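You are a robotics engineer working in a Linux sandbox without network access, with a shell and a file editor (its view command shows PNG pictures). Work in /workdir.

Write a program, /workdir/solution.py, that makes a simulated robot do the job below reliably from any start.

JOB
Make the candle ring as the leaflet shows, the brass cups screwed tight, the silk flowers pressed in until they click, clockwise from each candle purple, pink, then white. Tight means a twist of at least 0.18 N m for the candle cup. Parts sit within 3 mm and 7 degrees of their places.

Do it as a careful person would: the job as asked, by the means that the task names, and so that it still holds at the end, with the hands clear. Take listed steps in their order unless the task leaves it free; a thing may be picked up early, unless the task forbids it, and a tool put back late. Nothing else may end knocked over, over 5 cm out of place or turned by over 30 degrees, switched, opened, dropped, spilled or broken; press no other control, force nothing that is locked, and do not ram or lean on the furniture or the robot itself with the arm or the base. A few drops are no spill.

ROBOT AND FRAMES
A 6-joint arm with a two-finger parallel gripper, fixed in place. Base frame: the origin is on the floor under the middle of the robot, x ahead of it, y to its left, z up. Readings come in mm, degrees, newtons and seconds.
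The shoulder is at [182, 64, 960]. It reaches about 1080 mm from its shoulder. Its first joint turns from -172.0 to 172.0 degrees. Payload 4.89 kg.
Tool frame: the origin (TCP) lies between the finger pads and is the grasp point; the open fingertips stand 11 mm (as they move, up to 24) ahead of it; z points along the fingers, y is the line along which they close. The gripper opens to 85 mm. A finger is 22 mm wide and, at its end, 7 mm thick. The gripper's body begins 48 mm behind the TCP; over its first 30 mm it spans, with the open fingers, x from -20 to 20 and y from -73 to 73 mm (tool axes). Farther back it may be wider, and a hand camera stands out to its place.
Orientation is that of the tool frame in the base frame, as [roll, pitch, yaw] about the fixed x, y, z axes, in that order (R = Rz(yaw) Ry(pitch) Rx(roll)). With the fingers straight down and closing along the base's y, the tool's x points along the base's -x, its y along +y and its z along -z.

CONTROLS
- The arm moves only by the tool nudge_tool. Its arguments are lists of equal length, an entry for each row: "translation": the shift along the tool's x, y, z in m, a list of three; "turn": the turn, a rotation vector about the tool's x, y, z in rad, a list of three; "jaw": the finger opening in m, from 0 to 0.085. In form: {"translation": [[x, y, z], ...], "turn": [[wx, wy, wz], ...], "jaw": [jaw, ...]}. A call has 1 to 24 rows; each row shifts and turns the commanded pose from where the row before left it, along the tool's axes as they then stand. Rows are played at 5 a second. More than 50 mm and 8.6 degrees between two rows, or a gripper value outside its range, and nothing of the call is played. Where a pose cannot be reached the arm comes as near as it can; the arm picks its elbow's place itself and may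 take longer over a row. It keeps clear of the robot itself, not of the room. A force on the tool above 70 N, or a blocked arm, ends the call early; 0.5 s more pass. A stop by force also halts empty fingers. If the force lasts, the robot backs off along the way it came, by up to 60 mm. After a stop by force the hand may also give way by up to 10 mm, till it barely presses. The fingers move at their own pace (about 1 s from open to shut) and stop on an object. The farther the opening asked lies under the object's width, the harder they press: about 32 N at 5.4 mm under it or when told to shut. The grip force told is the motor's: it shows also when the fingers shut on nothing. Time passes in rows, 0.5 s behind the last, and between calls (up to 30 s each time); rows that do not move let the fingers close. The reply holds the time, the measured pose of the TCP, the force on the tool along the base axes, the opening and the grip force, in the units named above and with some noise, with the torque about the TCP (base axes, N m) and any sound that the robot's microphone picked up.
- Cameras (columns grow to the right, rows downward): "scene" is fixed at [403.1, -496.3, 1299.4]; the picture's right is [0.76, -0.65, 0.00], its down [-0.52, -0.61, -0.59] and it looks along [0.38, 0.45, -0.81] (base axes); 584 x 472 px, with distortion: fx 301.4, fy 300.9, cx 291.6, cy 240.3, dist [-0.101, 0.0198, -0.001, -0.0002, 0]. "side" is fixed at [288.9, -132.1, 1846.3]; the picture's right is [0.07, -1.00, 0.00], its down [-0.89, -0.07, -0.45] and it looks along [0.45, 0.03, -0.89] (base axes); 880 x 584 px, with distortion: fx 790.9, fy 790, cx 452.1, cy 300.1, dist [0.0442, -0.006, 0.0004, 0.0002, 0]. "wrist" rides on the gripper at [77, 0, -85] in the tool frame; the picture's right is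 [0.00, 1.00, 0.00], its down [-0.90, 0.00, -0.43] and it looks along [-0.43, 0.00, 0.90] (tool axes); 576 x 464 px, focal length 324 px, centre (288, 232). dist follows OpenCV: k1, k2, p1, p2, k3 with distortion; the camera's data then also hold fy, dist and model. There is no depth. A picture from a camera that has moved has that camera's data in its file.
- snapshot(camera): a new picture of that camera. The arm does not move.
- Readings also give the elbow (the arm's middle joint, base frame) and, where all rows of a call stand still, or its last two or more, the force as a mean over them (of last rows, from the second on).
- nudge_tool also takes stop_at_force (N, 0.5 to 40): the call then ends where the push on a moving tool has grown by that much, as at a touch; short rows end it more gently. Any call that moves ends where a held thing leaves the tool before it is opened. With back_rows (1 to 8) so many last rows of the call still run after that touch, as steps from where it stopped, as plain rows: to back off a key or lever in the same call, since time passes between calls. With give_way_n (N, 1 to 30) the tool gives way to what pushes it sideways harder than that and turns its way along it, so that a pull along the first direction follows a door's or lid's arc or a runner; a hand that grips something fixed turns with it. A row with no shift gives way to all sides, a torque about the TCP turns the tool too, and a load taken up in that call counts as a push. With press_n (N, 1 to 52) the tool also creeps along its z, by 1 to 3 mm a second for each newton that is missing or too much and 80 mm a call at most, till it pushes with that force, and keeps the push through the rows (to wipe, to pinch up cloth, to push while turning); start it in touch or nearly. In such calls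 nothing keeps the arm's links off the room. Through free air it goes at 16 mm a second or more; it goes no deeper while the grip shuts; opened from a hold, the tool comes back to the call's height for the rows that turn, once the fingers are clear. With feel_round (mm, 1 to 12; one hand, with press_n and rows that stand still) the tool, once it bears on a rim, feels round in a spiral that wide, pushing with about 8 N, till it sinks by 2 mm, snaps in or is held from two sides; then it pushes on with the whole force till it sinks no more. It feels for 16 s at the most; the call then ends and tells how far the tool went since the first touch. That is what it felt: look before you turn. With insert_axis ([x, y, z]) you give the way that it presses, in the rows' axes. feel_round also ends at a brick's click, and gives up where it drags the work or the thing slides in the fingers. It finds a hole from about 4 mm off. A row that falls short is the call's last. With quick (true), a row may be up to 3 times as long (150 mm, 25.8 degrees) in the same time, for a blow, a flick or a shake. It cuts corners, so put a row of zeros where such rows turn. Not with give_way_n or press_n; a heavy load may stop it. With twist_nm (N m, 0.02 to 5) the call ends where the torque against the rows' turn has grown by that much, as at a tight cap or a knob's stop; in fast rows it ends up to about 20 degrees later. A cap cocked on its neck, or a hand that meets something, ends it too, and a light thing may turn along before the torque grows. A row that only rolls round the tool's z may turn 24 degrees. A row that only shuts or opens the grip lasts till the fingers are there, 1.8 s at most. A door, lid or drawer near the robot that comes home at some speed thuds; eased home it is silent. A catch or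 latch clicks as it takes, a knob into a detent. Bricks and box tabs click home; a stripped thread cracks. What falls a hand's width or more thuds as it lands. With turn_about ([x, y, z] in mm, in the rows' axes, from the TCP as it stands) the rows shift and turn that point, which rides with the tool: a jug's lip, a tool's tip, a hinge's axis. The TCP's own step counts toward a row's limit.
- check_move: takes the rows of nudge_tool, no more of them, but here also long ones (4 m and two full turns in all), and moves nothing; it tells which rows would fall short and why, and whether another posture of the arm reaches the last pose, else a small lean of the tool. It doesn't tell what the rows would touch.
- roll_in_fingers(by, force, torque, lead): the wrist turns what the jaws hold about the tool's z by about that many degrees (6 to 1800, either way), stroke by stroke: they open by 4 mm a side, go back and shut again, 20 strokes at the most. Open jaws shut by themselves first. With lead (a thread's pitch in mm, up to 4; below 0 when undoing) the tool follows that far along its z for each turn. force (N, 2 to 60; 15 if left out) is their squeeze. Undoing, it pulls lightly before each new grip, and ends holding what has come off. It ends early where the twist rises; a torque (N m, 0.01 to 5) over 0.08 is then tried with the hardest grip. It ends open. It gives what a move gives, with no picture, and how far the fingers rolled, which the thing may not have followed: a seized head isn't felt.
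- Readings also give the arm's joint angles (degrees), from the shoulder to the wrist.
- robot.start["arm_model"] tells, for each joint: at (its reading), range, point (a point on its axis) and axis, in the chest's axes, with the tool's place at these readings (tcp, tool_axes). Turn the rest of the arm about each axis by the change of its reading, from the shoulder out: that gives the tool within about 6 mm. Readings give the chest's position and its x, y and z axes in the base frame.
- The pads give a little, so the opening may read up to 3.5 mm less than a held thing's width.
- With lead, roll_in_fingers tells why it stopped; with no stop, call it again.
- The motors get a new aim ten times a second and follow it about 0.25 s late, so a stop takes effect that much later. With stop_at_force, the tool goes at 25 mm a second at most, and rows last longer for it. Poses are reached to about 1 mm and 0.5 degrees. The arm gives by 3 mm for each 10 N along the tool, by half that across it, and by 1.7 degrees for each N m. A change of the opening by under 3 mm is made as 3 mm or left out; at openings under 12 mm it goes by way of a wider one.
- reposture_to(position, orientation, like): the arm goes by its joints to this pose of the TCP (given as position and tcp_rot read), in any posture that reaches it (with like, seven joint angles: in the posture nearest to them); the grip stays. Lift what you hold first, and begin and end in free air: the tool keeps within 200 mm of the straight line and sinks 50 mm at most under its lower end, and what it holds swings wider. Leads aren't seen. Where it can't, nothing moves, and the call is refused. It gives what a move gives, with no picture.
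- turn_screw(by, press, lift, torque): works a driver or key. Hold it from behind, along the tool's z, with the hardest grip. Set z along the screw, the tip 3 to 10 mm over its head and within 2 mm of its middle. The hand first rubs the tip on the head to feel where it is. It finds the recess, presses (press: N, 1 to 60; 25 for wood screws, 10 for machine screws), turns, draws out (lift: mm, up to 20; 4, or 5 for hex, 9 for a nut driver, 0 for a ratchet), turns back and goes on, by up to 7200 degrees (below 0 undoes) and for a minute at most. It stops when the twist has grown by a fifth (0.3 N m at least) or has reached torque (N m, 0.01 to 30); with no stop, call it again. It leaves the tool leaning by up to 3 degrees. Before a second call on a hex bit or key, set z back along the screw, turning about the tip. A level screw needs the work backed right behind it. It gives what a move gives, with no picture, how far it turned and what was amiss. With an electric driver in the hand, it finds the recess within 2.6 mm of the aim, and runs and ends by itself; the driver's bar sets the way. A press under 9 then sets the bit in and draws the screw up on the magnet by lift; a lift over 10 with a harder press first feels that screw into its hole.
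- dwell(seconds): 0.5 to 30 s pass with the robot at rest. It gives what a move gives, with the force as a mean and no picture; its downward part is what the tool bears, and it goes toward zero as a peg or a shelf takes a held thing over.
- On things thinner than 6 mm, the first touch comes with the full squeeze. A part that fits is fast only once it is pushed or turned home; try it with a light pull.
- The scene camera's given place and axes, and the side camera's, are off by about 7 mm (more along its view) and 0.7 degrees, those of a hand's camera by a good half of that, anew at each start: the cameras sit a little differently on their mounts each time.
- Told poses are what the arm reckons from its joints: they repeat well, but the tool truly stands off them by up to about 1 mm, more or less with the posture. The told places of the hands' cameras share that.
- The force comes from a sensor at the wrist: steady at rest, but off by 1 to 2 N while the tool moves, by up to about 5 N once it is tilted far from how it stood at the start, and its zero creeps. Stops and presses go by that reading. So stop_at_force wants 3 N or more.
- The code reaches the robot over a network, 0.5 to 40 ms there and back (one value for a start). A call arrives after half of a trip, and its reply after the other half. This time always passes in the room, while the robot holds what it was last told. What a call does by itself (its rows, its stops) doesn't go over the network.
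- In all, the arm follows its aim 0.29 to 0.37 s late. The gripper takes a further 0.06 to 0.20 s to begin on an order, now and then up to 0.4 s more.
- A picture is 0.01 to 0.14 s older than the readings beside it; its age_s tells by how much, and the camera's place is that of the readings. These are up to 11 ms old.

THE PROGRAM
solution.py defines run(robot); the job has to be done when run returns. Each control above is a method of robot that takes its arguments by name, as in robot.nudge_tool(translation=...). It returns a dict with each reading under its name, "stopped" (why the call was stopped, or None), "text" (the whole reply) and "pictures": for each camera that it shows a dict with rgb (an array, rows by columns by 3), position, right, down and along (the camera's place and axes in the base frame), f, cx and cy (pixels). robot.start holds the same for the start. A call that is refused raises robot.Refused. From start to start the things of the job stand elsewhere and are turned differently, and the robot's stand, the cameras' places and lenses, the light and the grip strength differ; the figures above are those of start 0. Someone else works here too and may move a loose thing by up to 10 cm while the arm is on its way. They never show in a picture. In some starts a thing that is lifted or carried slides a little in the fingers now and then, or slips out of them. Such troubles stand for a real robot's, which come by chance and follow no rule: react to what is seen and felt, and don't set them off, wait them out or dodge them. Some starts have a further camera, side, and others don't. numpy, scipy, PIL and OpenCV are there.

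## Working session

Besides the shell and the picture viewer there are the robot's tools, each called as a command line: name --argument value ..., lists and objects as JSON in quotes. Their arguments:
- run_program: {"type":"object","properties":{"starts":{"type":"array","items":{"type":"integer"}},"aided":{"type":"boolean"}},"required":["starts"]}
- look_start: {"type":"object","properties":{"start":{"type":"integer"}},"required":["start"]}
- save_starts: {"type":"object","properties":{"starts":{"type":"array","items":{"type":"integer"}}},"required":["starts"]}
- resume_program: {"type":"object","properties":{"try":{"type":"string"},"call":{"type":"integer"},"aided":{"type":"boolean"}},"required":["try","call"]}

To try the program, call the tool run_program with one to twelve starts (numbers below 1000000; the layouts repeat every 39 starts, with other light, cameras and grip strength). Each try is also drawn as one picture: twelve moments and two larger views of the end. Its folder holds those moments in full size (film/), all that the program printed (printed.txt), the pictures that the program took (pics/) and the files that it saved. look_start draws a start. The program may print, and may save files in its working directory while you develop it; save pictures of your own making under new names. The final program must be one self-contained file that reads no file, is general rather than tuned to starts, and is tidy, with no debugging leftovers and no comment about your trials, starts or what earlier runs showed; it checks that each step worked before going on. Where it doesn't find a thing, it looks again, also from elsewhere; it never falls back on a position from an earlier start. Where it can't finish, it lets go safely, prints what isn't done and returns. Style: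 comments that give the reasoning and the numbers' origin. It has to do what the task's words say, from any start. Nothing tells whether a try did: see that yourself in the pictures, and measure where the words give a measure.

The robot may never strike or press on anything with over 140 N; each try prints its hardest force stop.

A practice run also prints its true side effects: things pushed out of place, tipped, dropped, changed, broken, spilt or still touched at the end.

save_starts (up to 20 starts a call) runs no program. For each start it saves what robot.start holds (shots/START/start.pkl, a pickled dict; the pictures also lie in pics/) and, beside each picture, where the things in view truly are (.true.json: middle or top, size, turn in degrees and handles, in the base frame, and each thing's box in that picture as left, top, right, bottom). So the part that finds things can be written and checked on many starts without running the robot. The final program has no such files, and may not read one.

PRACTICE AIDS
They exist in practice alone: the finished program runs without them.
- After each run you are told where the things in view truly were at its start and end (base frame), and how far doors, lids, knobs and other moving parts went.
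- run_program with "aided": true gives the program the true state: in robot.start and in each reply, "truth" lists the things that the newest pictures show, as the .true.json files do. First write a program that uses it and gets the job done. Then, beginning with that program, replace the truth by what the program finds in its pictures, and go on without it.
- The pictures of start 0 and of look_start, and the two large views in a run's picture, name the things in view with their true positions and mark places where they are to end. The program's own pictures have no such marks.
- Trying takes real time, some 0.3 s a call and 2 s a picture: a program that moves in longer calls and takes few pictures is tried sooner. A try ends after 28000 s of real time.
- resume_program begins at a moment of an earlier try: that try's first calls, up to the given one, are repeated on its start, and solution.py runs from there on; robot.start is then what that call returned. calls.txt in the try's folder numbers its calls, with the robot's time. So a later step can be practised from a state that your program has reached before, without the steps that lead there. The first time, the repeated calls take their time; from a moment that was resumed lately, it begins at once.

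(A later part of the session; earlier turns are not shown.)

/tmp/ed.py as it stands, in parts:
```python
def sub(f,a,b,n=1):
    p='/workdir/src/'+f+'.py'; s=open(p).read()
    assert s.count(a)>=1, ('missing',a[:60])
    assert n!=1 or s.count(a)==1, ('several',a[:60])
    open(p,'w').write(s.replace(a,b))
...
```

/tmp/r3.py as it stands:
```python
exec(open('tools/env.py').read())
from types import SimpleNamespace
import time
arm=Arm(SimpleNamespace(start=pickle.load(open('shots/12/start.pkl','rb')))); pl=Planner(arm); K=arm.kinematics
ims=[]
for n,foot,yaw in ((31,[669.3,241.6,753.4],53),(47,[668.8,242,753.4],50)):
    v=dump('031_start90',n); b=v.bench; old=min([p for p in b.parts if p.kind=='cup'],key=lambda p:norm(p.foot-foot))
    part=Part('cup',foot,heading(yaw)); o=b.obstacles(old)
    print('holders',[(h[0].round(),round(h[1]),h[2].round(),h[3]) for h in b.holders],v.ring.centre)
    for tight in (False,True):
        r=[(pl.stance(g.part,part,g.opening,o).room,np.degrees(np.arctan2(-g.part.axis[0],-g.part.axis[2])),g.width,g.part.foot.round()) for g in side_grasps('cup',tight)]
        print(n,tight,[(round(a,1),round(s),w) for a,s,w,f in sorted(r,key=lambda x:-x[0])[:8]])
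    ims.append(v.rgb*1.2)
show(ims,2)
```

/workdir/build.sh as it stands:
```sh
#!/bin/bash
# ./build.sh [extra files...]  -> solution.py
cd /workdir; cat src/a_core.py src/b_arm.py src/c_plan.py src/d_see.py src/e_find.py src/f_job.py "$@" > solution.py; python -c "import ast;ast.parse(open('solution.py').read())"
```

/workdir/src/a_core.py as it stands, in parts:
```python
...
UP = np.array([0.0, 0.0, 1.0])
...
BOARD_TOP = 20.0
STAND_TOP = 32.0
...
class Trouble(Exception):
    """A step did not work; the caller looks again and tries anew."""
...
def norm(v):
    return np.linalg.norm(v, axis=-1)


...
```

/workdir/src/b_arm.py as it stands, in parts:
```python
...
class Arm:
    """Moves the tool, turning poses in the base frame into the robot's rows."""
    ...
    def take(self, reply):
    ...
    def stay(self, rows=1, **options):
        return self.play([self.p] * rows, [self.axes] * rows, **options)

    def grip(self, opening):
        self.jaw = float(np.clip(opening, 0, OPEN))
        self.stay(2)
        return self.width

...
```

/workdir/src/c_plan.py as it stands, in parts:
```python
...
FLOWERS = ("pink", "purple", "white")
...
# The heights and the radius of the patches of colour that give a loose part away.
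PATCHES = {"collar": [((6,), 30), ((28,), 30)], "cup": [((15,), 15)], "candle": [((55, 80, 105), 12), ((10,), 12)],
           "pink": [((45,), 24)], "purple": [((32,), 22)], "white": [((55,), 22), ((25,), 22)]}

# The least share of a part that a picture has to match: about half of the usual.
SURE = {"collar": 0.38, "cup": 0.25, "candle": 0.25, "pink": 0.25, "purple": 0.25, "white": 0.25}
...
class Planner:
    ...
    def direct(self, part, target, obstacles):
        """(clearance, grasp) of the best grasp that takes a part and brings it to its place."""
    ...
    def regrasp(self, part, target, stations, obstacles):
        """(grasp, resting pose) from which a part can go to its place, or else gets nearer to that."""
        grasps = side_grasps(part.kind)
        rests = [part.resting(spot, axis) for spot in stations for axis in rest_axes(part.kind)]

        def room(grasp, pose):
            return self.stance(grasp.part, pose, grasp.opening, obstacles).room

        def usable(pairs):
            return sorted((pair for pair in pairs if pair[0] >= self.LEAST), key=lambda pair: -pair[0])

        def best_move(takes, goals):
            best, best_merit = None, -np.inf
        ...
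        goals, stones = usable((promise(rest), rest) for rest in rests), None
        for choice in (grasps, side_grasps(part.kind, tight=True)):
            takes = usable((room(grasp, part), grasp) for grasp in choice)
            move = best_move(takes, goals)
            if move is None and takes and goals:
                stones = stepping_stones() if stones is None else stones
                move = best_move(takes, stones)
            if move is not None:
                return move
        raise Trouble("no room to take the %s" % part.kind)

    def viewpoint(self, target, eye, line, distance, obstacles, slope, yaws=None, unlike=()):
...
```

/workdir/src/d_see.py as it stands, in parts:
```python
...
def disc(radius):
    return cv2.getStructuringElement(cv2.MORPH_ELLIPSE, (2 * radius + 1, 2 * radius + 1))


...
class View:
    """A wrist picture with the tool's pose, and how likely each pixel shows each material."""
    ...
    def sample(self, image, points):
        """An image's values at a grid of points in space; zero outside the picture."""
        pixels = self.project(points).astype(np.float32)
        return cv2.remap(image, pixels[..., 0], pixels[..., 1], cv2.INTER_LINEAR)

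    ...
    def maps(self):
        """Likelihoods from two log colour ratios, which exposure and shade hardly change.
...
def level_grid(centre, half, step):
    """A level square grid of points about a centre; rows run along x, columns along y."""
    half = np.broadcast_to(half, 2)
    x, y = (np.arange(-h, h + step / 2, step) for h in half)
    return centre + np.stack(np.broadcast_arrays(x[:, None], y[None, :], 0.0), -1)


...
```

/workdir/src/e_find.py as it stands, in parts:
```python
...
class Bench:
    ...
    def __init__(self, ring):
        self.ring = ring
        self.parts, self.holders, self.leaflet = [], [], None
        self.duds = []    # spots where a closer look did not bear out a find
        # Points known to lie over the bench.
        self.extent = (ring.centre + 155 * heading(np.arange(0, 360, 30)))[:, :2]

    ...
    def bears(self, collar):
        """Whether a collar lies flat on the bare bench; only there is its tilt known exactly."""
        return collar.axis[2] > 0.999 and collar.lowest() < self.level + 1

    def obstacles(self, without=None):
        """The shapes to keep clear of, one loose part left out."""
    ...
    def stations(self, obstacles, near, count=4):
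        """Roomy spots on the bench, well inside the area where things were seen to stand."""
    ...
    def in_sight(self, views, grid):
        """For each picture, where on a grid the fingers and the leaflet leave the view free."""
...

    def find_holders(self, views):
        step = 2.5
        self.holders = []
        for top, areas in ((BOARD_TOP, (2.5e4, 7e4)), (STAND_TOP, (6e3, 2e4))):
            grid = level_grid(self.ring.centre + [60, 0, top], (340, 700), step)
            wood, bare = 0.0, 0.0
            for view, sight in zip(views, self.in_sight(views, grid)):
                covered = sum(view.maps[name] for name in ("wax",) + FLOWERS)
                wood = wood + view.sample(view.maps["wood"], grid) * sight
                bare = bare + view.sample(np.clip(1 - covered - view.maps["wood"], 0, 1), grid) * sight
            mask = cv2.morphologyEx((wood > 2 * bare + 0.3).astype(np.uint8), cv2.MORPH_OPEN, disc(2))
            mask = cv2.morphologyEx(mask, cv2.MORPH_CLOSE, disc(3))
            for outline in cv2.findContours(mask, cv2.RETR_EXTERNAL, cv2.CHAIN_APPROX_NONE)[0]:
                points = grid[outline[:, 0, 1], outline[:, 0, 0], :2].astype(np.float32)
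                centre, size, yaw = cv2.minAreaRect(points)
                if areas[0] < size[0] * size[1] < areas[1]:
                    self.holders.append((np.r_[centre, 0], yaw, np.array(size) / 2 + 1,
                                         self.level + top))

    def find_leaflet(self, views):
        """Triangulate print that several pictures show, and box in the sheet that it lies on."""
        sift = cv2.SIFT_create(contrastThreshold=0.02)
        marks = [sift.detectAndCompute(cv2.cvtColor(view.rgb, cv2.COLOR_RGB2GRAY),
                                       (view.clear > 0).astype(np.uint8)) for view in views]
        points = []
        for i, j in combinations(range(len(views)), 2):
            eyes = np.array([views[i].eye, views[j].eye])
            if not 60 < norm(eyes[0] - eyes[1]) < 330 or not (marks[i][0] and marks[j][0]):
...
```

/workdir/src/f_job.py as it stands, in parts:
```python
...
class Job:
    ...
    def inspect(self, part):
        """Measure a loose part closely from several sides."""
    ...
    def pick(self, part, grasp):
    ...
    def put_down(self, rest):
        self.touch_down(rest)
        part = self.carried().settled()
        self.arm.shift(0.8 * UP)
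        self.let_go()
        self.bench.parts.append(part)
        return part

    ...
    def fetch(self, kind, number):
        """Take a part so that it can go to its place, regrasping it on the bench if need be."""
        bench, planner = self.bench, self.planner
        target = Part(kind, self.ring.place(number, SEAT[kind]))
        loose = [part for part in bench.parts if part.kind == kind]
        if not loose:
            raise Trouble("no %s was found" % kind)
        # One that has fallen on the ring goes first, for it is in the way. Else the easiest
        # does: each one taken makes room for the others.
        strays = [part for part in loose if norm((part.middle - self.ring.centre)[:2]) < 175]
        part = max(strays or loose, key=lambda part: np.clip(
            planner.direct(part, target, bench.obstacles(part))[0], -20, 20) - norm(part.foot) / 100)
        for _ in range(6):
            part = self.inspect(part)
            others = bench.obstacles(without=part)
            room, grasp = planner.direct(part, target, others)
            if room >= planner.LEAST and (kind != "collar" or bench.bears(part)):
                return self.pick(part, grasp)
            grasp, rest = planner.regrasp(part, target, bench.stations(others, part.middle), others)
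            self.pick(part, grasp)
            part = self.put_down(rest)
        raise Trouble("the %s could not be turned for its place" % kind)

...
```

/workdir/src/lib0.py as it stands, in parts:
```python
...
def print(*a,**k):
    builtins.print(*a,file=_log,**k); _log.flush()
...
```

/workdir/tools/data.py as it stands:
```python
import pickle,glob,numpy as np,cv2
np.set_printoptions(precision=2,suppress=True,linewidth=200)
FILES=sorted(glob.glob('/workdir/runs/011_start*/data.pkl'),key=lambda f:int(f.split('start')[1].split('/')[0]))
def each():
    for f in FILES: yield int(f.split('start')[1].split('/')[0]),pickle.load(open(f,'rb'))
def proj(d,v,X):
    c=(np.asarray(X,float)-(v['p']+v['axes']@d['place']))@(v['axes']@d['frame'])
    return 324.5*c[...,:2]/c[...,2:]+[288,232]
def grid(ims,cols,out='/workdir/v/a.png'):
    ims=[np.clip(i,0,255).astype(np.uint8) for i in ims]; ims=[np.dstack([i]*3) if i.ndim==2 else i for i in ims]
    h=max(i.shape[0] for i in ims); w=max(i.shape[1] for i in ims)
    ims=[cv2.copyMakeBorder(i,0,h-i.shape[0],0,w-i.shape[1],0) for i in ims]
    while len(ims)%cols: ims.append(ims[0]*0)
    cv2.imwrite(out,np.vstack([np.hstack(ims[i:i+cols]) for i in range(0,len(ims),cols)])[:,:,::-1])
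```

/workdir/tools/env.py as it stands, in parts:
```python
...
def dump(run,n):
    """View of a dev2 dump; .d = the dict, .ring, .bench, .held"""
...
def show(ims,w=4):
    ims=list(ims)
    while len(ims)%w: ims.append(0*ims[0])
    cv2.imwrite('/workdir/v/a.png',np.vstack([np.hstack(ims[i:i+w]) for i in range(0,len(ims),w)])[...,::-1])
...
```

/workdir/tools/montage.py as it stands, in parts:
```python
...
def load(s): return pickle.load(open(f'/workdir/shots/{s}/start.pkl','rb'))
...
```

```bash
cd /workdir && cat > /tmp/h.py <<'E'
exec(open('tools/env.py').read())
import glob,json
# holders estimated in each survey of run 031, with the truth
for d in sorted(glob.glob('runs/031_start*'),key=lambda s:int(s.split('start')[1])):
    run=d.split('/')[-1]; n=int(run.split('start')[1])
    v=dump(run,20)
    T=[]
    for f in glob.glob(f'shots/{n%39}/pics/*.true.json')+glob.glob(f'shots/{n%39}/*.true.json'):
        j=json.load(open(f)); j=j if isinstance(j,list) else j.get('things',j)
        T+= [t for t in j if any(w in t['name'] for w in('board','stand','block','rack','holder'))]
    seen={t['name']:t for t in T}
    print(run,[(h[0][:2].round(),round(h[1]),(2*h[2]).round()) for h in v.bench.holders]); print('    ',[(k,t.get('centre'),t.get('size'),t.get('turn')) for k,t in seen.items()])
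E
python /tmp/h.py 2>&1 | cut -c1-330; python /tmp/r3.py
```

```text
031_start81 [(array([ 703., -304.]), 90, array([217., 212.])), (array([782., 290.]), 88, array([225.,  74.]))]
     []
031_start82 [(array([ 628., -349.]), 88, array([218., 214.])), (array([727., 250.]), 88, array([223.,  73.]))]
     []
031_start83 [(array([ 603., -403.]), 90, array([214., 212.])), (array([678., 218.]), 90, array([222.,  72.]))]
     []
031_start84 [(array([ 602., -402.]), 0, array([212., 217.])), (array([685., 212.]), 90, array([224.,  74.]))]
     []
031_start85 [(array([ 730., -261.]), 88, array([215., 214.])), (array([835., 357.]), 90, array([222.,  74.]))]
     []
031_start86 [(array([ 702., -304.]), 0, array([212., 214.])), (array([772., 287.]), 7, array([ 75., 226.]))]
     []
031_start87 [(array([ 603., -254.]), 90, array([212., 214.])), (array([665., 379.]), 90, array([224.,  74.]))]
     []
031_start88 [(array([ 653., -394.]), 90, array([217., 212.])), (array([728., 235.]), 8, array([ 74., 225.]))]
     []
031_start89 [(array([ 700., -454.]), 90, array([217., 212.])), (array([782., 163.]), 5, array([ 75., 224.]))]
     []
031_start90 [(array([ 651., -255.]), 90, array([212., 214.])), (array([742., 358.]), 88, array([224.,  76.]))]
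     []
031_start91 [(array([ 601., -354.]), 90, array([212., 212.])), (array([693., 276.]), 90, array([222.,  74.]))]
     []
031_start92 [(array([ 590., -348.]), 2, array([214., 217.])), (array([693., 282.]), 81, array([226.,  73.]))]
     []
holders [(array([ 651., -255.,    0.]), 90, array([106., 107.]), np.float64(759.398129424769)), (array([742., 358.,   0.]), 88, array([112.,  38.]), np.float64(771.398129424769))] [698.41  48.37 739.4 ]
31 False [(np.float64(-8.8), -90, 36), (np.float64(-10.9), -90, 36), (np.float64(-19.8), -144, 28), (np.float64(-22.1), -150, 28), (np.float64(-22.3), 138, 28), (np.float64(-22.3), -138, 28), (np.float64(-23.6), -132, 28), (np.float64(-23.6), 132, 28)]
31 True [(np.float64(-5.4), -138, 28), (np.float64(-5.9), -144, 28), (np.float64(-6.0), 96, 28), (np.float64(-6.0), -96, 28), (np.float64(-6.5), 90, 28), (np.float64(-6.5), -90, 28), (np.float64(-6.9), 84, 28), (np.float64(-6.9), -84, 28)]
holders [(array([ 651., -255.,    0.]), 0, array([107., 106.]), np.float64(759.398129424769)), (array([745., 358.,   0.]), 88, array([113.,  36.]), np.float64(771.398129424769))] [697.51  47.64 739.4 ]
47 False [(np.float64(1.2), -90, 36), (np.float64(-0.7), -90, 36), (np.float64(-10.0), 126, 28), (np.float64(-10.0), -126, 28), (np.float64(-10.4), -138, 28), (np.float64(-11.2), 120, 28), (np.float64(-11.2), -120, 28), (np.float64(-11.3), 102, 28)]
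47 True [(np.float64(9.7), 90, 28), (np.float64(9.7), -90, 28), (np.float64(9.2), 84, 28), (np.float64(9.2), -84, 28), (np.float64(8.7), 78, 28), (np.float64(7.5), 72, 28), (np.float64(7.1), 102, 28), (np.float64(7.1), -102, 28)][ WARN:0@2.789] global loadsave.cpp:1063 imwrite_ Unsupported depth image for selected encoder is fallbacked to CV_8U.
```

```bash
cd /workdir && ls shots | tr '\n' ' '; ls shots/12 shots/12/pics; python - <<'E'
import json,glob
for f in glob.glob('/workdir/shots/12/**/*.true.json',recursive=True)[:1]:
    j=json.load(open(f)); print(json.dumps(j)[:2500])
E
```

```text
0 1 10 11 12 13 14 15 16 17 18 19 2 20 21 22 23 24 25 26 27 28 29 3 30 31 32 33 34 35 36 37 38 39 4 5 6 7 8 9 shots/12:
pics
start.pkl

shots/12/pics:
000_scene.json
000_scene.png
000_scene.true.json
000_side.json
000_side.png
000_side.true.json
000_wrist.json
000_wrist.png
000_wrist.true.json
{"time_s": 0.0, "things": [{"name": "moss ring", "centre": [704.0, 50.0, 761.0], "size": [324.0, 323.0, 42.0], "yaw": -90.0, "tilt": 0, "foot_top_z": [740.0, 782.0], "box": [286, 190, 545, 396]}, {"name": "leaf collar", "centre": [602.0, 265.0, 746.0], "size": [76.0, 68.0, 12.0], "yaw": -77.0, "tilt": 0, "foot_top_z": [740.0, 752.0], "box": [568, 235, 576, 247]}, {"name": "dinner candle", "centre": [755.0, 439.0, 811.0], "size": [21.0, 21.0, 127.0], "yaw": -93.0, "tilt": 0, "foot_top_z": [748.0, 875.0]}, {"name": "leaf collar", "centre": [603.0, 367.0, 746.0], "size": [76.0, 68.0, 12.0], "yaw": 12.0, "tilt": 0, "foot_top_z": [740.0, 752.0]}, {"name": "dinner candle", "centre": [751.0, 359.0, 811.0], "size": [21.0, 21.0, 127.0], "yaw": -93.0, "tilt": 0, "foot_top_z": [748.0, 875.0]}, {"name": "leaf collar", "centre": [634.0, 487.0, 746.0], "size": [76.0, 68.0, 12.0], "yaw": -115.0, "tilt": 0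, "foot_top_z": [740.0, 752.0]}, {"name": "dinner candle", "centre": [747.0, 279.0, 811.0], "size": [21.0, 21.0, 127.0], "yaw": -93.0, "tilt": 0, "foot_top_z": [748.0, 875.0]}, {"name": "candle cup", "centre": [681.0, 256.0, 754.0], "size": [28.0, 28.0, 36.0], "yaw": -128.0, "tilt": 90, "foot_top_z": [740.0, 768.0], "box": [557, 279, 576, 308]}, {"name": "candle cup", "centre": [837.0, 282.0, 754.0], "size": [28.0, 28.0, 36.0], "yaw": 129.0, "tilt": 90, "foot_top_z": [740.0, 768.0], "box": [534, 367, 571, 394]}, {"name": "candle cup", "centre": [685.0, 389.0, 754.0], "size": [28.0, 28.0, 36.0], "yaw": -103.0, "tilt": 90, "foot_top_z": [740.0, 768.0]}, {"name": "silk chrysanthemum", "centre": [817.0, -314.0, 761.0], "size": [53.0, 53.0, 42.0], "yaw": -25.0, "tilt": 0, "foot_top_z": [740.0, 782.0], "box": [146, 376, 161, 397]}, {"name": "silk chrysanthemum", "centre": [654.0, -254.0, 767.0], "size": [53.0, 53.0, 42.0], "yaw": -90.0, "tilt": 0, "foot_top_z": [746.0, 788.0], "box": [140, 269, 186, 306]}, {"name": "silk chrysanthemum", "centre": [736.0, -336.0, 767.0], "size": [53.0, 53.0, 42.0], "yaw": -90.0, "tilt": 0, "foot_top_z": [746.0, 788.0], "box": [88, 326, 106, 344]}, {"name": "silk rose", "centre": [553.0, -457.0, 771.0], "size": [52.0, 54.0, 62.0], "yaw": -105.0, "tilt": 0, "foot_top_z": [740.0, 802.0]}, {"name": "silk rose", "centre": [654.0, -338.0, 777.0], "size": [52.0, 54.0, 62.0], "yaw": -90.0, "tilt": 0, "foot_top_z": [746.0, 808.0], "box": [64, 275, 109, 314]}, {"name": "silk rose", "centre": [841.0, -192.0, 771.0], "size": [52.0, 54.0, 62.0], "yaw": 141.
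```

View /workdir/v/a.png

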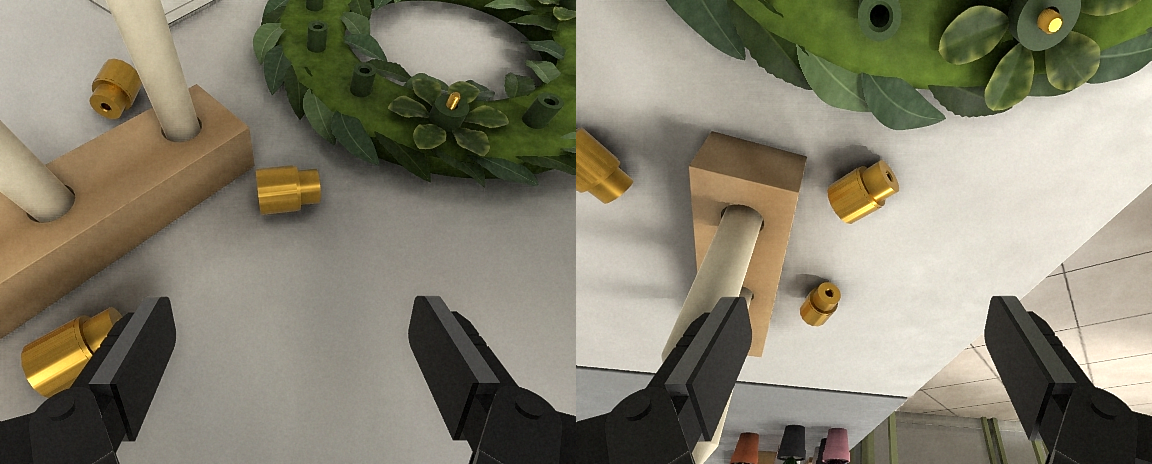

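```bash
cd /workdir && diff -rq src src_031; cat > /tmp/h.py <<'E'
exec(open('tools/env.py').read())
import glob,json
def find2(self, views):
    step = 2.5
    self.holders = []
    for top, areas in ((BOARD_TOP, (2.5e4, 7e4)), (STAND_TOP, (6e3, 2e4))):
        mask=1
        for height in (top,2):
            grid = level_grid(self.ring.centre + [60, 0, height], (340, 700), step)
            wood, bare = 0.0, 0.0
            for view, sight in zip(views, self.in_sight(views, grid)):
                covered = sum(view.maps[name] for name in ("wax",) + FLOWERS)
                wood = wood + view.sample(view.maps["wood"], grid) * sight
                bare = bare + view.sample(np.clip(1 - covered - view.maps["wood"], 0, 1), grid) * sight
            m = cv2.morphologyEx((wood > 2 * bare + 0.3).astype(np.uint8), cv2.MORPH_OPEN, disc(2))
            mask = mask & cv2.morphologyEx(m, cv2.MORPH_CLOSE, disc(3))
        for outline in cv2.findContours(mask, cv2.RETR_EXTERNAL, cv2.CHAIN_APPROX_NONE)[0]:
            points = grid[outline[:, 0, 1], outline[:, 0, 0], :2].astype(np.float32)
            centre, size, yaw = cv2.minAreaRect(points)
            if areas[0] < size[0] * size[1] < areas[1]:
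                self.holders.append((np.r_[centre, 0], yaw, np.array(size) / 2 + 1, self.level + top))
def f(b): return ' '.join('(%d,%d %d %dx%d)'%(*h[0][:2].round(),round(h[1])%90,*sorted((2*h[2]).round())) for h in b.holders)
for d in sorted(glob.glob('runs/031_start*'),key=lambda s:int(s.split('start')[1])):
    run=d.split('/')[-1]; n=int(run.split('start')[1])
    v=dump(run,20)
    N=len(glob.glob(d+'/v*.pkl'))
    ov=[]
    for k in range(1,N+1):
        p=pickle.load(open(f'{d}/v{k:03d}.pkl','rb'))
        if 'overview' in p['by']: ov.append(k)
    groups=[ov[i:i+7] for i in range(0,len(ov),7)]
    T={}
    for g in glob.glob(f'shots/{n%39}/pics/*.true.json'):
        for t in json.load(open(g))['things']:
            if 'dinner' in t['name']: T[tuple(t['centre'])]=1
    C=np.array(list(T)); print(run,'candles',C[:,:2].tolist())
    for g in groups[:2]:
        vs=[dump(run,k) for k in g]; vs=[View(v.camera,x.rgb,x.p,x.axes,x.opening) for x in vs]
        b=v.bench; b.find_holders(vs); a=f(b); find2(b,vs); print('   ',a,' => ',f(b))
E
python /tmp/h.py 2>&1 | cut -c1-200
```

```text
031_start81 candles [[792.0, 370.0], [789.0, 290.0], [787.0, 211.0]]
    (703,-304 0 212x217) (782,290 88 74x225)  =>  (704,-306 0 209x212) (790,291 88 60x223)
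031_start82 candles [[738.0, 331.0], [735.0, 251.0], [731.0, 171.0]]
    (628,-349 88 214x217) (728,250 88 74x223)  =>  (629,-351 88 212x213) (735,250 88 60x223)
    (628,-352 88 213x213) (731,250 88 65x224)  =>  (628,-352 88 213x213) (735,250 88 58x223)
031_start83 candles [[684.0, 298.0], [684.0, 218.0], [684.0, 138.0]]
    (602,-404 0 212x212) (677,219 0 72x222)  =>  (604,-404 0 210x212) (685,220 0 57x220)
031_start84 candles [[692.0, 292.0], [692.0, 212.0], [693.0, 132.0]]
    (602,-402 0 212x217) (685,212 0 74x224)  =>  (603,-405 0 210x212) (693,214 0 60x220)
    (603,-402 0 210x217) (689,212 0 67x224)  =>  (603,-405 0 210x212) (693,213 1 58x223)
031_start85 candles [[843.0, 440.0], [843.0, 360.0], [843.0, 280.0]]
    (730,-261 88 214x215) (835,358 0 74x222)  =>  (732,-262 88 212x214) (843,359 0 57x220)
031_start86 candles [[770.0, 370.0], [779.0, 290.0], [788.0, 211.0]]
    (702,-304 0 212x214) (771,287 6 76x227)  =>  (703,-306 0 210x212) (780,289 6 59x225)
    (703,-306 0 210x217) (775,289 6 68x227)  =>  (703,-306 0 210x212) (780,290 6 59x224)
031_start87 candles [[671.0, 459.0], [671.0, 379.0], [671.0, 299.0]]
    (602,-254 0 212x214) (666,379 0 72x222)  =>  (604,-254 0 212x212) (672,380 0 60x220)
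031_start88 candles [[724.0, 316.0], [736.0, 237.0], [747.0, 158.0]]
    (654,-395 0 214x214) (728,235 8 74x225)  =>  (655,-397 0 212x212) (736,236 9 59x223)
    (655,-394 0 212x217) (732,236 8 66x225)  =>  (655,-397 0 212x212) (736,237 8 58x224)
031_start89 candles [[782.0, 246.0], [789.0, 166.0], [796.0, 87.0]]
    (701,-454 0 214x214) (782,163 5 75x225)  =>  (703,-456 0 210x212) (790,165 5 59x222)
031_start90 candles [[755.0, 439.0], [751.0, 359.0], [747.0, 279.0]]
    (652,-255 1 214x215) (742,358 88 76x223)  =>  (654,-255 0 212x212) (750,358 88 60x223)
    (653,-255 0 212x214) (746,358 88 69x225)  =>  (653,-255 0 212x214) (750,359 88 60x224)
031_start91 candles [[700.0, 358.0], [701.0, 278.0], [701.0, 198.0]]
    (601,-354 0 212x212) (692,276 0 74x222)  =>  (604,-354 0 207x212) (701,277 0 57x220)
031_start92 candles [[713.0, 359.0], [700.0, 280.0], [686.0, 202.0]]
    (590,-348 2 214x217) (693,282 81 73x226)  =>  (590,-350 2 211x214) (700,282 81 59x223)
    (590,-348 2 212x220) (696,281 81 67x225)  =>  (590,-350 2 212x214) (700,282 81 58x222)
```

```bash
cd /workdir && cat tools/ed.py && cat > /tmp/e.py <<'E'
exec(open('/workdir/tools/ed.py').read())
s=open('/workdir/src/e_find.py').read()
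a=s.index("    def find_holders(self, views):"); b=s.index("    def find_leaflet(self, views):")
new='''    def wooden(self, views, grid):
        """Where on a level grid the pictures show wood, wherever no part stands in the way."""
        wood, bare = 0.0, 0.0
        for view, sight in zip(views, self.in_sight(views, grid)):
            covered = sum(view.maps[name] for name in ("wax",) + FLOWERS)
            wood = wood + view.sample(view.maps["wood"], grid) * sight
            bare = bare + view.sample(np.clip(1 - covered - view.maps["wood"], 0, 1), grid) * sight
        mask = cv2.morphologyEx((wood > 2 * bare + 0.3).astype(np.uint8), cv2.MORPH_OPEN, disc(2))
        return cv2.morphologyEx(mask, cv2.MORPH_CLOSE, disc(3))

    def find_holders(self, views):
        """Box in the flowers' board (some 210 mm square) and the candles' stand (220 by 57)."""
        self.holders = []
        for top, areas in ((BOARD_TOP, (2.5e4, 7e4)), (STAND_TOP, (6e3, 2e4))):
            # On one level alone a block's sides would pass for more of its top.
            grid = level_grid(self.ring.centre + [60, 0, top], (340, 700), 2.5)
            mask = self.wooden(views, grid) & self.wooden(views, grid - (top - 2) * UP)
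            for outline in cv2.findContours(mask, cv2.RETR_EXTERNAL, cv2.CHAIN_APPROX_NONE)[0]:
                points = grid[outline[:, 0, 1], outline[:, 0, 0], :2].astype(np.float32)
                centre, size, yaw = cv2.minAreaRect(points)
                if areas[0] < size[0] * size[1] < areas[1]:
                    self.holders.append((np.r_[centre, 0], yaw, np.array(size) / 2 + 2.5,
                                         self.level + top))

'''
open('/workdir/src/e_find.py','w').write(s[:a]+new+s[b:])
sub('e_find','''        self.duds = []    # spots where a closer look did not bear out a find
''','''        self.duds = []       # spots where a closer look did not bear out a find
        self.corners = []    # spots where there was no room to take a part
''')
sub('c_plan','''        """(grasp, resting pose) from which a part can go to its place, or else gets nearer to that."""''',
'''        """(grasp, resting pose) from which a part can go to its place, or else gets nearer to that.

        None if there is no room for any.
        """''')
sub('c_plan','''                return move
        raise Trouble("no room to take the %s" % part.kind)
''','''                return move
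        return None
''')
s=open('/workdir/src/f_job.py').read()
a=s.index("        # One that has fallen on the ring goes first"); b=s.index('        raise Trouble("the %s could not be turned')
new='''
        def priority(part):
            # The easiest goes first, as each one taken makes room for the others; but before
            # it one that has fallen on the ring and is in the way, and last one that is cornered.
            ease = np.clip(planner.direct(part, target, bench.obstacles(part))[0], -20, 20)
            stray = norm((part.middle - self.ring.centre)[:2]) < 175
            cornered = sum(norm(part.middle - spot) < 25 for spot in bench.corners)
            return ease - norm(part.foot) / 100 + 50 * stray - 100 * cornered

        part = max(loose, key=priority)
        for _ in range(6):
            part = self.inspect(part)
            others = bench.obstacles(without=part)
            room, grasp = planner.direct(part, target, others)
            if room >= planner.LEAST and (kind != "collar" or bench.bears(part)):
                return self.pick(part, grasp)
            move = planner.regrasp(part, target, bench.stations(others, part.middle), others)
            if move is None:
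                bench.corners.append(part.middle)
                raise Trouble("no room to take the %s" % kind)
            grasp, rest = move
            self.pick(part, grasp)
            part = self.put_down(rest)
'''
open('/workdir/src/f_job.py','w').write(s[:a]+new+s[b:])
sub('c_plan','''PATCHES = {"collar": [((6,), 30), ((28,), 30)], "cup": [((15,), 15)], "candle": [((55, 80, 105), 12), ((10,), 12)],
           "pink": [((45,), 24)], "purple": [((32,), 22)], "white": [((55,), 22), ((25,), 22)]}

''','''PATCHES = {"collar": [((6,), 30), ((28,), 30)], "cup": [((15,), 15)],
           "candle": [((55, 80, 105), 12), ((10,), 12)], "pink": [((45,), 24)],
           "purple": [((32,), 22)], "white": [((55,), 22), ((25,), 22)]}
''')
E
python /tmp/e.py && ./build.sh && diff <(cat src_031/{c_plan,e_find,f_job}.py) <(cat src/{c_plan,e_find,f_job}.py) | head -150; grep -n "roll_in" runs/031_start81/calls.txt | cut -c1-200
```

```text
def sub(f,a,b,n=1):
    p='/workdir/src/'+f+'.py'; s=open(p).read()
    assert s.count(a)>=1, ('missing',a[:60])
    assert n!=1 or s.count(a)==1, ('several',a[:60])
    open(p,'w').write(s.replace(a,b))
def between(f,a,b,new):
    p='/workdir/src/'+f+'.py'; s=open(p).read()
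    i=s.index(a); j=s.index(b,i) if b else len(s)
    open(p,'w').write(s[:i]+new+s[j:])
43,45c43,45
< PATCHES = {"collar": [((6,), 30), ((28,), 30)], "cup": [((15,), 15)], "candle": [((55, 80, 105), 12), ((10,), 12)],
<            "pink": [((45,), 24)], "purple": [((32,), 22)], "white": [((55,), 22), ((25,), 22)]}
< 
---
> PATCHES = {"collar": [((6,), 30), ((28,), 30)], "cup": [((15,), 15)],
>            "candle": [((55, 80, 105), 12), ((10,), 12)], "pink": [((45,), 24)],
>            "purple": [((32,), 22)], "white": [((55,), 22), ((25,), 22)]}
303c303,306
<         """(grasp, resting pose) from which a part can go to its place, or else gets nearer to that."""
---
>         """(grasp, resting pose) from which a part can go to its place, or else gets nearer to that.
> 
>         None if there is no room for any.
>         """
351c354
<         raise Trouble("no room to take the %s" % part.kind)
---
>         return None
565c568,569
<         self.duds = []    # spots where a closer look did not bear out a find
---
>         self.duds = []       # spots where a closer look did not bear out a find
>         self.corners = []    # spots where there was no room to take a part
737a742,751
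>     def wooden(self, views, grid):
>         """Where on a level grid the pictures show wood, wherever no part stands in the way."""
>         wood, bare = 0.0, 0.0
>         for view, sight in zip(views, self.in_sight(views, grid)):
>             covered = sum(view.maps[name] for name in ("wax",) + FLOWERS)
>             wood = wood + view.sample(view.maps["wood"], grid) * sight
>             bare = bare + view.sample(np.clip(1 - covered - view.maps["wood"], 0, 1), grid) * sight
>         mask = cv2.morphologyEx((wood > 2 * bare + 0.3).astype(np.uint8), cv2.MORPH_OPEN, disc(2))
>         return cv2.morphologyEx(mask, cv2.MORPH_CLOSE, disc(3))
> 
739c753
<         step = 2.5
---
>         """Box in the flowers' board (some 210 mm square) and the candles' stand (220 by 57)."""
742,749c756,758
<             grid = level_grid(self.ring.centre + [60, 0, top], (340, 700), step)
<             wood, bare = 0.0, 0.0
<             for view, sight in zip(views, self.in_sight(views, grid)):
<                 covered = sum(view.maps[name] for name in ("wax",) + FLOWERS)
<                 wood = wood + view.sample(view.maps["wood"], grid) * sight
<                 bare = bare + view.sample(np.clip(1 - covered - view.maps["wood"], 0, 1), grid) * sight
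<             mask = cv2.morphologyEx((wood > 2 * bare + 0.3).astype(np.uint8), cv2.MORPH_OPEN, disc(2))
<             mask = cv2.morphologyEx(mask, cv2.MORPH_CLOSE, disc(3))
---
>             # On one level alone a block's sides would pass for more of its top.
>             grid = level_grid(self.ring.centre + [60, 0, top], (340, 700), 2.5)
>             mask = self.wooden(views, grid) & self.wooden(views, grid - (top - 2) * UP)
754c763
<                     self.holders.append((np.r_[centre, 0], yaw, np.array(size) / 2 + 1,
---
>                     self.holders.append((np.r_[centre, 0], yaw, np.array(size) / 2 + 2.5,
1057,1061c1066,1075
<         # One that has fallen on the ring goes first, for it is in the way. Else the easiest
<         # does: each one taken makes room for the others.
<         strays = [part for part in loose if norm((part.middle - self.ring.centre)[:2]) < 175]
<         part = max(strays or loose, key=lambda part: np.clip(
<             planner.direct(part, target, bench.obstacles(part))[0], -20, 20) - norm(part.foot) / 100)
---
> 
>         def priority(part):
>             # The easiest goes first, as each one taken makes room for the others; but before
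>             # it one that has fallen on the ring and is in the way, and last one that is cornered.
>             ease = np.clip(planner.direct(part, target, bench.obstacles(part))[0], -20, 20)
>             stray = norm((part.middle - self.ring.centre)[:2]) < 175
>             cornered = sum(norm(part.middle - spot) < 25 for spot in bench.corners)
>             return ease - norm(part.foot) / 100 + 50 * stray - 100 * cornered
> 
>         part = max(loose, key=priority)
1068c1082,1086
<             grasp, rest = planner.regrasp(part, target, bench.stations(others, part.middle), others)
---
>             move = planner.regrasp(part, target, bench.stations(others, part.middle), others)
>             if move is None:
>                 bench.corners.append(part.middle)
>                 raise Trouble("no room to take the %s" % kind)
>             grasp, rest = move
199:199 417.1 s roll_in_fingers
200:200 466.4 s roll_in_fingers
274:274 647.5 s roll_in_fingers
275:275 698.6 s roll_in_fingers
324:324 840.6 s roll_in_fingers
325:325 890.4 s roll_in_fingers
```

```bash
cd /workdir && cat > /tmp/h2.py <<'E'
exec(open('tools/env.py').read())
import glob,json
from multiprocessing import Pool
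def one(d):
    run=d.split('/')[-1]; n=int(run.split('start')[1]); out=[]
    N=len(glob.glob(d+'/v*.pkl'))
    if N<20: return run,[]
    v=dump(run,20)
    if v.bench is None: return run,[]
    ov=[k for k in range(1,N+1) if 'overview' in pickle.load(open(f'{d}/v{k:03d}.pkl','rb'))['by']]
    groups=[ov[i:i+7] for i in range(0,len(ov),7)]
    for g in groups[:1]+groups[1:][-3:]:
        if len(g)<7: continue
        vs=[dump(run,k) for k in g]; vs=[View(v.camera,x.rgb,x.p,x.axes,x.opening) for x in vs]
        b=v.bench; b.find_holders(vs); out.append([tuple(sorted((2*h[2]).round().astype(int).tolist())) for h in b.holders])
    return run,out
ds=[d for p in ('023','027','028','029','030','031') for d in sorted(glob.glob(f'runs/{p}_start*'))]
with Pool(4) as P: R=P.map(one,ds)
A=[(r,o) for r,os_ in R for o in os_]
print(len(A),'surveys'); bad=[(r,o) for r,o in A if len(o)!=2]; print('not two:',bad)
S=np.array([o for r,o in A if len(o)==2]); print(S.min(0),S.max(0),np.median(S,0))
print([(r,o) for r,o in A if len(o)==2 and (o[0][0]<208 or o[1][0]<57 or o[1][1]<218)])
E
timeout 560 python /tmp/h2.py 2>&1 | tail -8 | cut -c1-900
```

```text
160 surveys
not two: [('027_start1020', [(60, 175)])]
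[[ 62 213]
 [ 55 205]] [[217 226]
 [ 77 238]] [[215. 215.]
 [ 62. 225.]]
[('027_start1020', [(62, 226), (77, 210)]), ('027_start1020', [(62, 224), (60, 205)]), ('027_start1045', [(215, 220), (56, 226)]), ('027_start1045', [(215, 217), (55, 226)])]
```

```bash
cd /workdir && cat > src/x5.py <<'E'


def run(robot):
    """Practice only: take the cup that has just been screwed on and twist it, reading the torque."""
    arm = Arm(robot)
    print('start', arm.p, arm.width, robot.start['moment'])
    arm.grip(0)
    arm.stay(4); m0 = arm.reply['moment'][2]; a0 = arm.axes.copy()
    print('grip', arm.width, arm.reply['grip_force'], m0)
    def step(deg):
        r = arm.take(robot.nudge_tool(translation=[[0, 0, 0]] * 4, turn=[[0, 0, np.radians(deg)]] + [[0, 0, 0]] * 3, jaw=[0.0] * 4))
        ang = np.degrees(Rotation.from_matrix(a0.T @ arm.axes).as_rotvec()[2])
        return '%.1f:%.3f' % (ang, r['moment'][2] - m0)
    print('undo', ' '.join(step(-0.6) for _ in range(22)))
    print('more', ' '.join(step(-5) for _ in range(8)))
E
cat src/a_core.py src/b_arm.py src/x5.py > solution.py; python -c "import ast;ast.parse(open('solution.py').read())"
```

```text
(no output)
```

resume_program --try "031_start81" --call 200

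```text
start 81: the program ran to its end; ended at 513 s after 32 calls; force stops 0; side effects: cr cup0 is still touched; picture: runs/032_start81/film.png
truly, at the start (base frame, mm): moss ring middle [768.0, -6.0, 761.0], turned -88.0 degrees; leaf collar middle [611.0, 208.0, 746.0], turned -93.0 degrees; dinner candle middle [792.0, 371.0, 811.0], turned -92.0 degrees; leaf collar middle [898.0, 286.0, 746.0], turned 56.0 degrees; dinner candle middle [789.0, 291.0, 811.0], turned -92.0 degrees; leaf collar middle [618.0, 384.0, 746.0], turned 1.0 degrees; dinner candle middle [787.0, 211.0, 811.0], turned -92.0 degrees; candle cup middle [702.0, 196.0, 754.0], turned -156.0 degrees; candle cup middle [599.0, 516.0, 754.0], turned 179.0 degrees; candle cup middle [680.0, 309.0, 754.0], turned -151.0 degrees; silk chrysanthemum middle [622.0, -222.0, 767.0], turned -90.0 degrees; silk chrysanthemum middle [692.0, -519.0, 761.0], turned 116.0 degrees; silk chrysanthemum middle [907.0, -379.0, 761.0], turned -172.0 degrees; silk rose middle [622.0, -306.0, 777.0], turned -90.0 degrees; silk rose middle [594.0, -469.0, 771.0], turned -64.0 degrees; silk rose middle [865.0, -265.0, 771.0], turned 106.0 degrees
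truly, at the end (base frame, mm): moss ring middle [767.0, -6.0, 761.0], turned -88.0 degrees; leaf collar middle [880.0, -1.0, 768.0], turned -106.0 degrees; dinner candle middle [792.0, 371.0, 811.0], turned -92.0 degrees; leaf collar middle [703.0, 91.0, 768.0], turned 41.0 degrees; dinner candle middle [789.0, 291.0, 811.0], turned -92.0 degrees; leaf collar middle [712.0, -108.0, 768.0], turned -43.0 degrees; dinner candle middle [787.0, 211.0, 811.0], turned -92.0 degrees; candle cup middle [880.0, -2.0, 792.0], turned 148.0 degrees; candle cup middle [599.0, 516.0, 754.0], turned 179.0 degrees; candle cup middle [680.0, 309.0, 754.0], turned -151.0 degrees; silk chrysanthemum middle [622.0, -222.0, 767.0], turned -90.0 degrees; silk chrysanthemum middle [692.0, -519.0, 761.0], turned 116.0 degrees; silk chrysanthemum middle [907.0, -379.0, 761.0], turned -172.0 degrees; silk rose middle [622.0, -306.0, 777.0], turned -90.0 degrees; silk rose middle [594.0, -469.0, 771.0], turned -64.0 degrees; silk rose middle [865.0, -265.0, 771.0], turned 106.0 degrees
start [880.   -1.7 814.3] 41.5 [-0.06, 0.03, -0.03]
grip 27.2 29.6 -0.05
undo -0.3:-0.140 -1.0:-0.200 -1.6:-0.260 -2.3:-0.170 -3.0:-0.140 -3.3:-0.210 -4.1:-0.130 -4.9:-0.090 -5.2:-0.160 -6.0:-0.090 -6.4:-0.170 -7.2:-0.080 -7.8:-0.060 -8.4:-0.040 -8.9:-0.120 -9.9:-0.030 -10.2:-0.050 -10.9:-0.030 -11.3:-0.020 -12.2:-0.030 -12.7:-0.020 -13.1:-0.020
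more -18.2:-0.010 -23.4:0.000 -28.3:0.020 -33.4:0.020 -38.3:0.000 -43.5:0.000 -48.3:0.010 -53.6:0.010
```

```bash
cd /workdir && ./build.sh; cat > /tmp/h3.py <<'E'
exec(open('tools/env.py').read())
import glob
old={}; exec(''.join(open(f'/workdir/src_031/{n}.py').read() for n in ('a_core','b_arm','c_plan','d_see','e_find')),old)
run='027_start1020'; d='runs/'+run; N=len(glob.glob(d+'/v*.pkl')); v=dump(run,20)
ov=[k for k in range(1,N+1) if 'overview' in pickle.load(open(f'{d}/v{k:03d}.pkl','rb'))['by']]
groups=[ov[i:i+7] for i in range(0,len(ov),7)]
f=lambda b:[(h[0][:2].round().tolist(),sorted((2*h[2]).round().tolist())) for h in b.holders]
for g in groups[:1]+groups[-3:]:
    vs=[dump(run,k) for k in g]; rc=vs[0].ring.centre; vs=[View(v.camera,x.rgb,x.p,x.axes,x.opening) for x in vs]
    b=v.bench; b.find_holders(vs); a=f(b); old['Bench'].find_holders(b,vs); print(g[0],rc,'new',a,'old',f(b))
show([cv2.resize((x.rgb*1.2).clip(0,255).astype(np.uint8),None,fx=.6,fy=.6) for x in vs[:6]],3)
E
python /tmp/h3.py 2>&1 | cut -c1-300
```

```text
2 [ 653.95 -109.89  743.57] new [([603.0, -405.0], [212.0, 215.0]), ([693.0, 211.0], [62.0, 223.0])] old [([602.0, -404.0], [212.0, 214.0]), ([685.0, 210.0], [74.0, 222.0])]
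100 [ 655.79 -101.89  739.7 ] new [([693.0, 212.0], [62.0, 226.0]), ([668.0, -410.0], [77.0, 210.0])] old [([689.0, 211.0], [67.0, 225.0]), ([665.0, -410.0], [80.0, 208.0])]
107 [ 655.79 -101.89  739.7 ] new [([692.0, 211.0], [62.0, 224.0]), ([674.0, -407.0], [60.0, 205.0])] old [([685.0, 210.0], [74.0, 222.0]), ([675.0, -400.0], [79.0, 220.0])]
114 [ 456.93 -427.63  739.7 ] new [([692.0, 188.0], [60.0, 175.0])] old [([680.0, 186.0], [79.0, 174.0]), ([515.0, -430.0], [59.0, 122.0])]
```

```bash
cd /workdir && ./build.sh && cp -r src src_033 && wc -l solution.py && python -m pyflakes solution.py 2>&1 | head; grep -n -i -E "open\(|pickle|truth|trial|start [0-9]|run [0-9]|debug|TODO" solution.py | grep -v "self.todo\|job.todo"; awk 'length>110' solution.py | wc -l; grep -n "print(" solution.py; md5sum solution.py
```

```text
2100 solution.py
python3.13: No module named pyflakes
1194:                    for trial in (x + step, x - step):
1195:                        score = self.score(pose(trial)) - cost(trial)
1197:                            x, best = trial, score
0
2071:                print("Looking again: %s." % trouble)
2095:        print("Stopped: %s." % trouble)
2098:        print("Not fitted: " + ", ".join("%s at place %d" % step for step in job.todo))
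2100:        print("The candle ring is complete.")
a82460ccdfa52cdff2701580a343d4fd  solution.py
```

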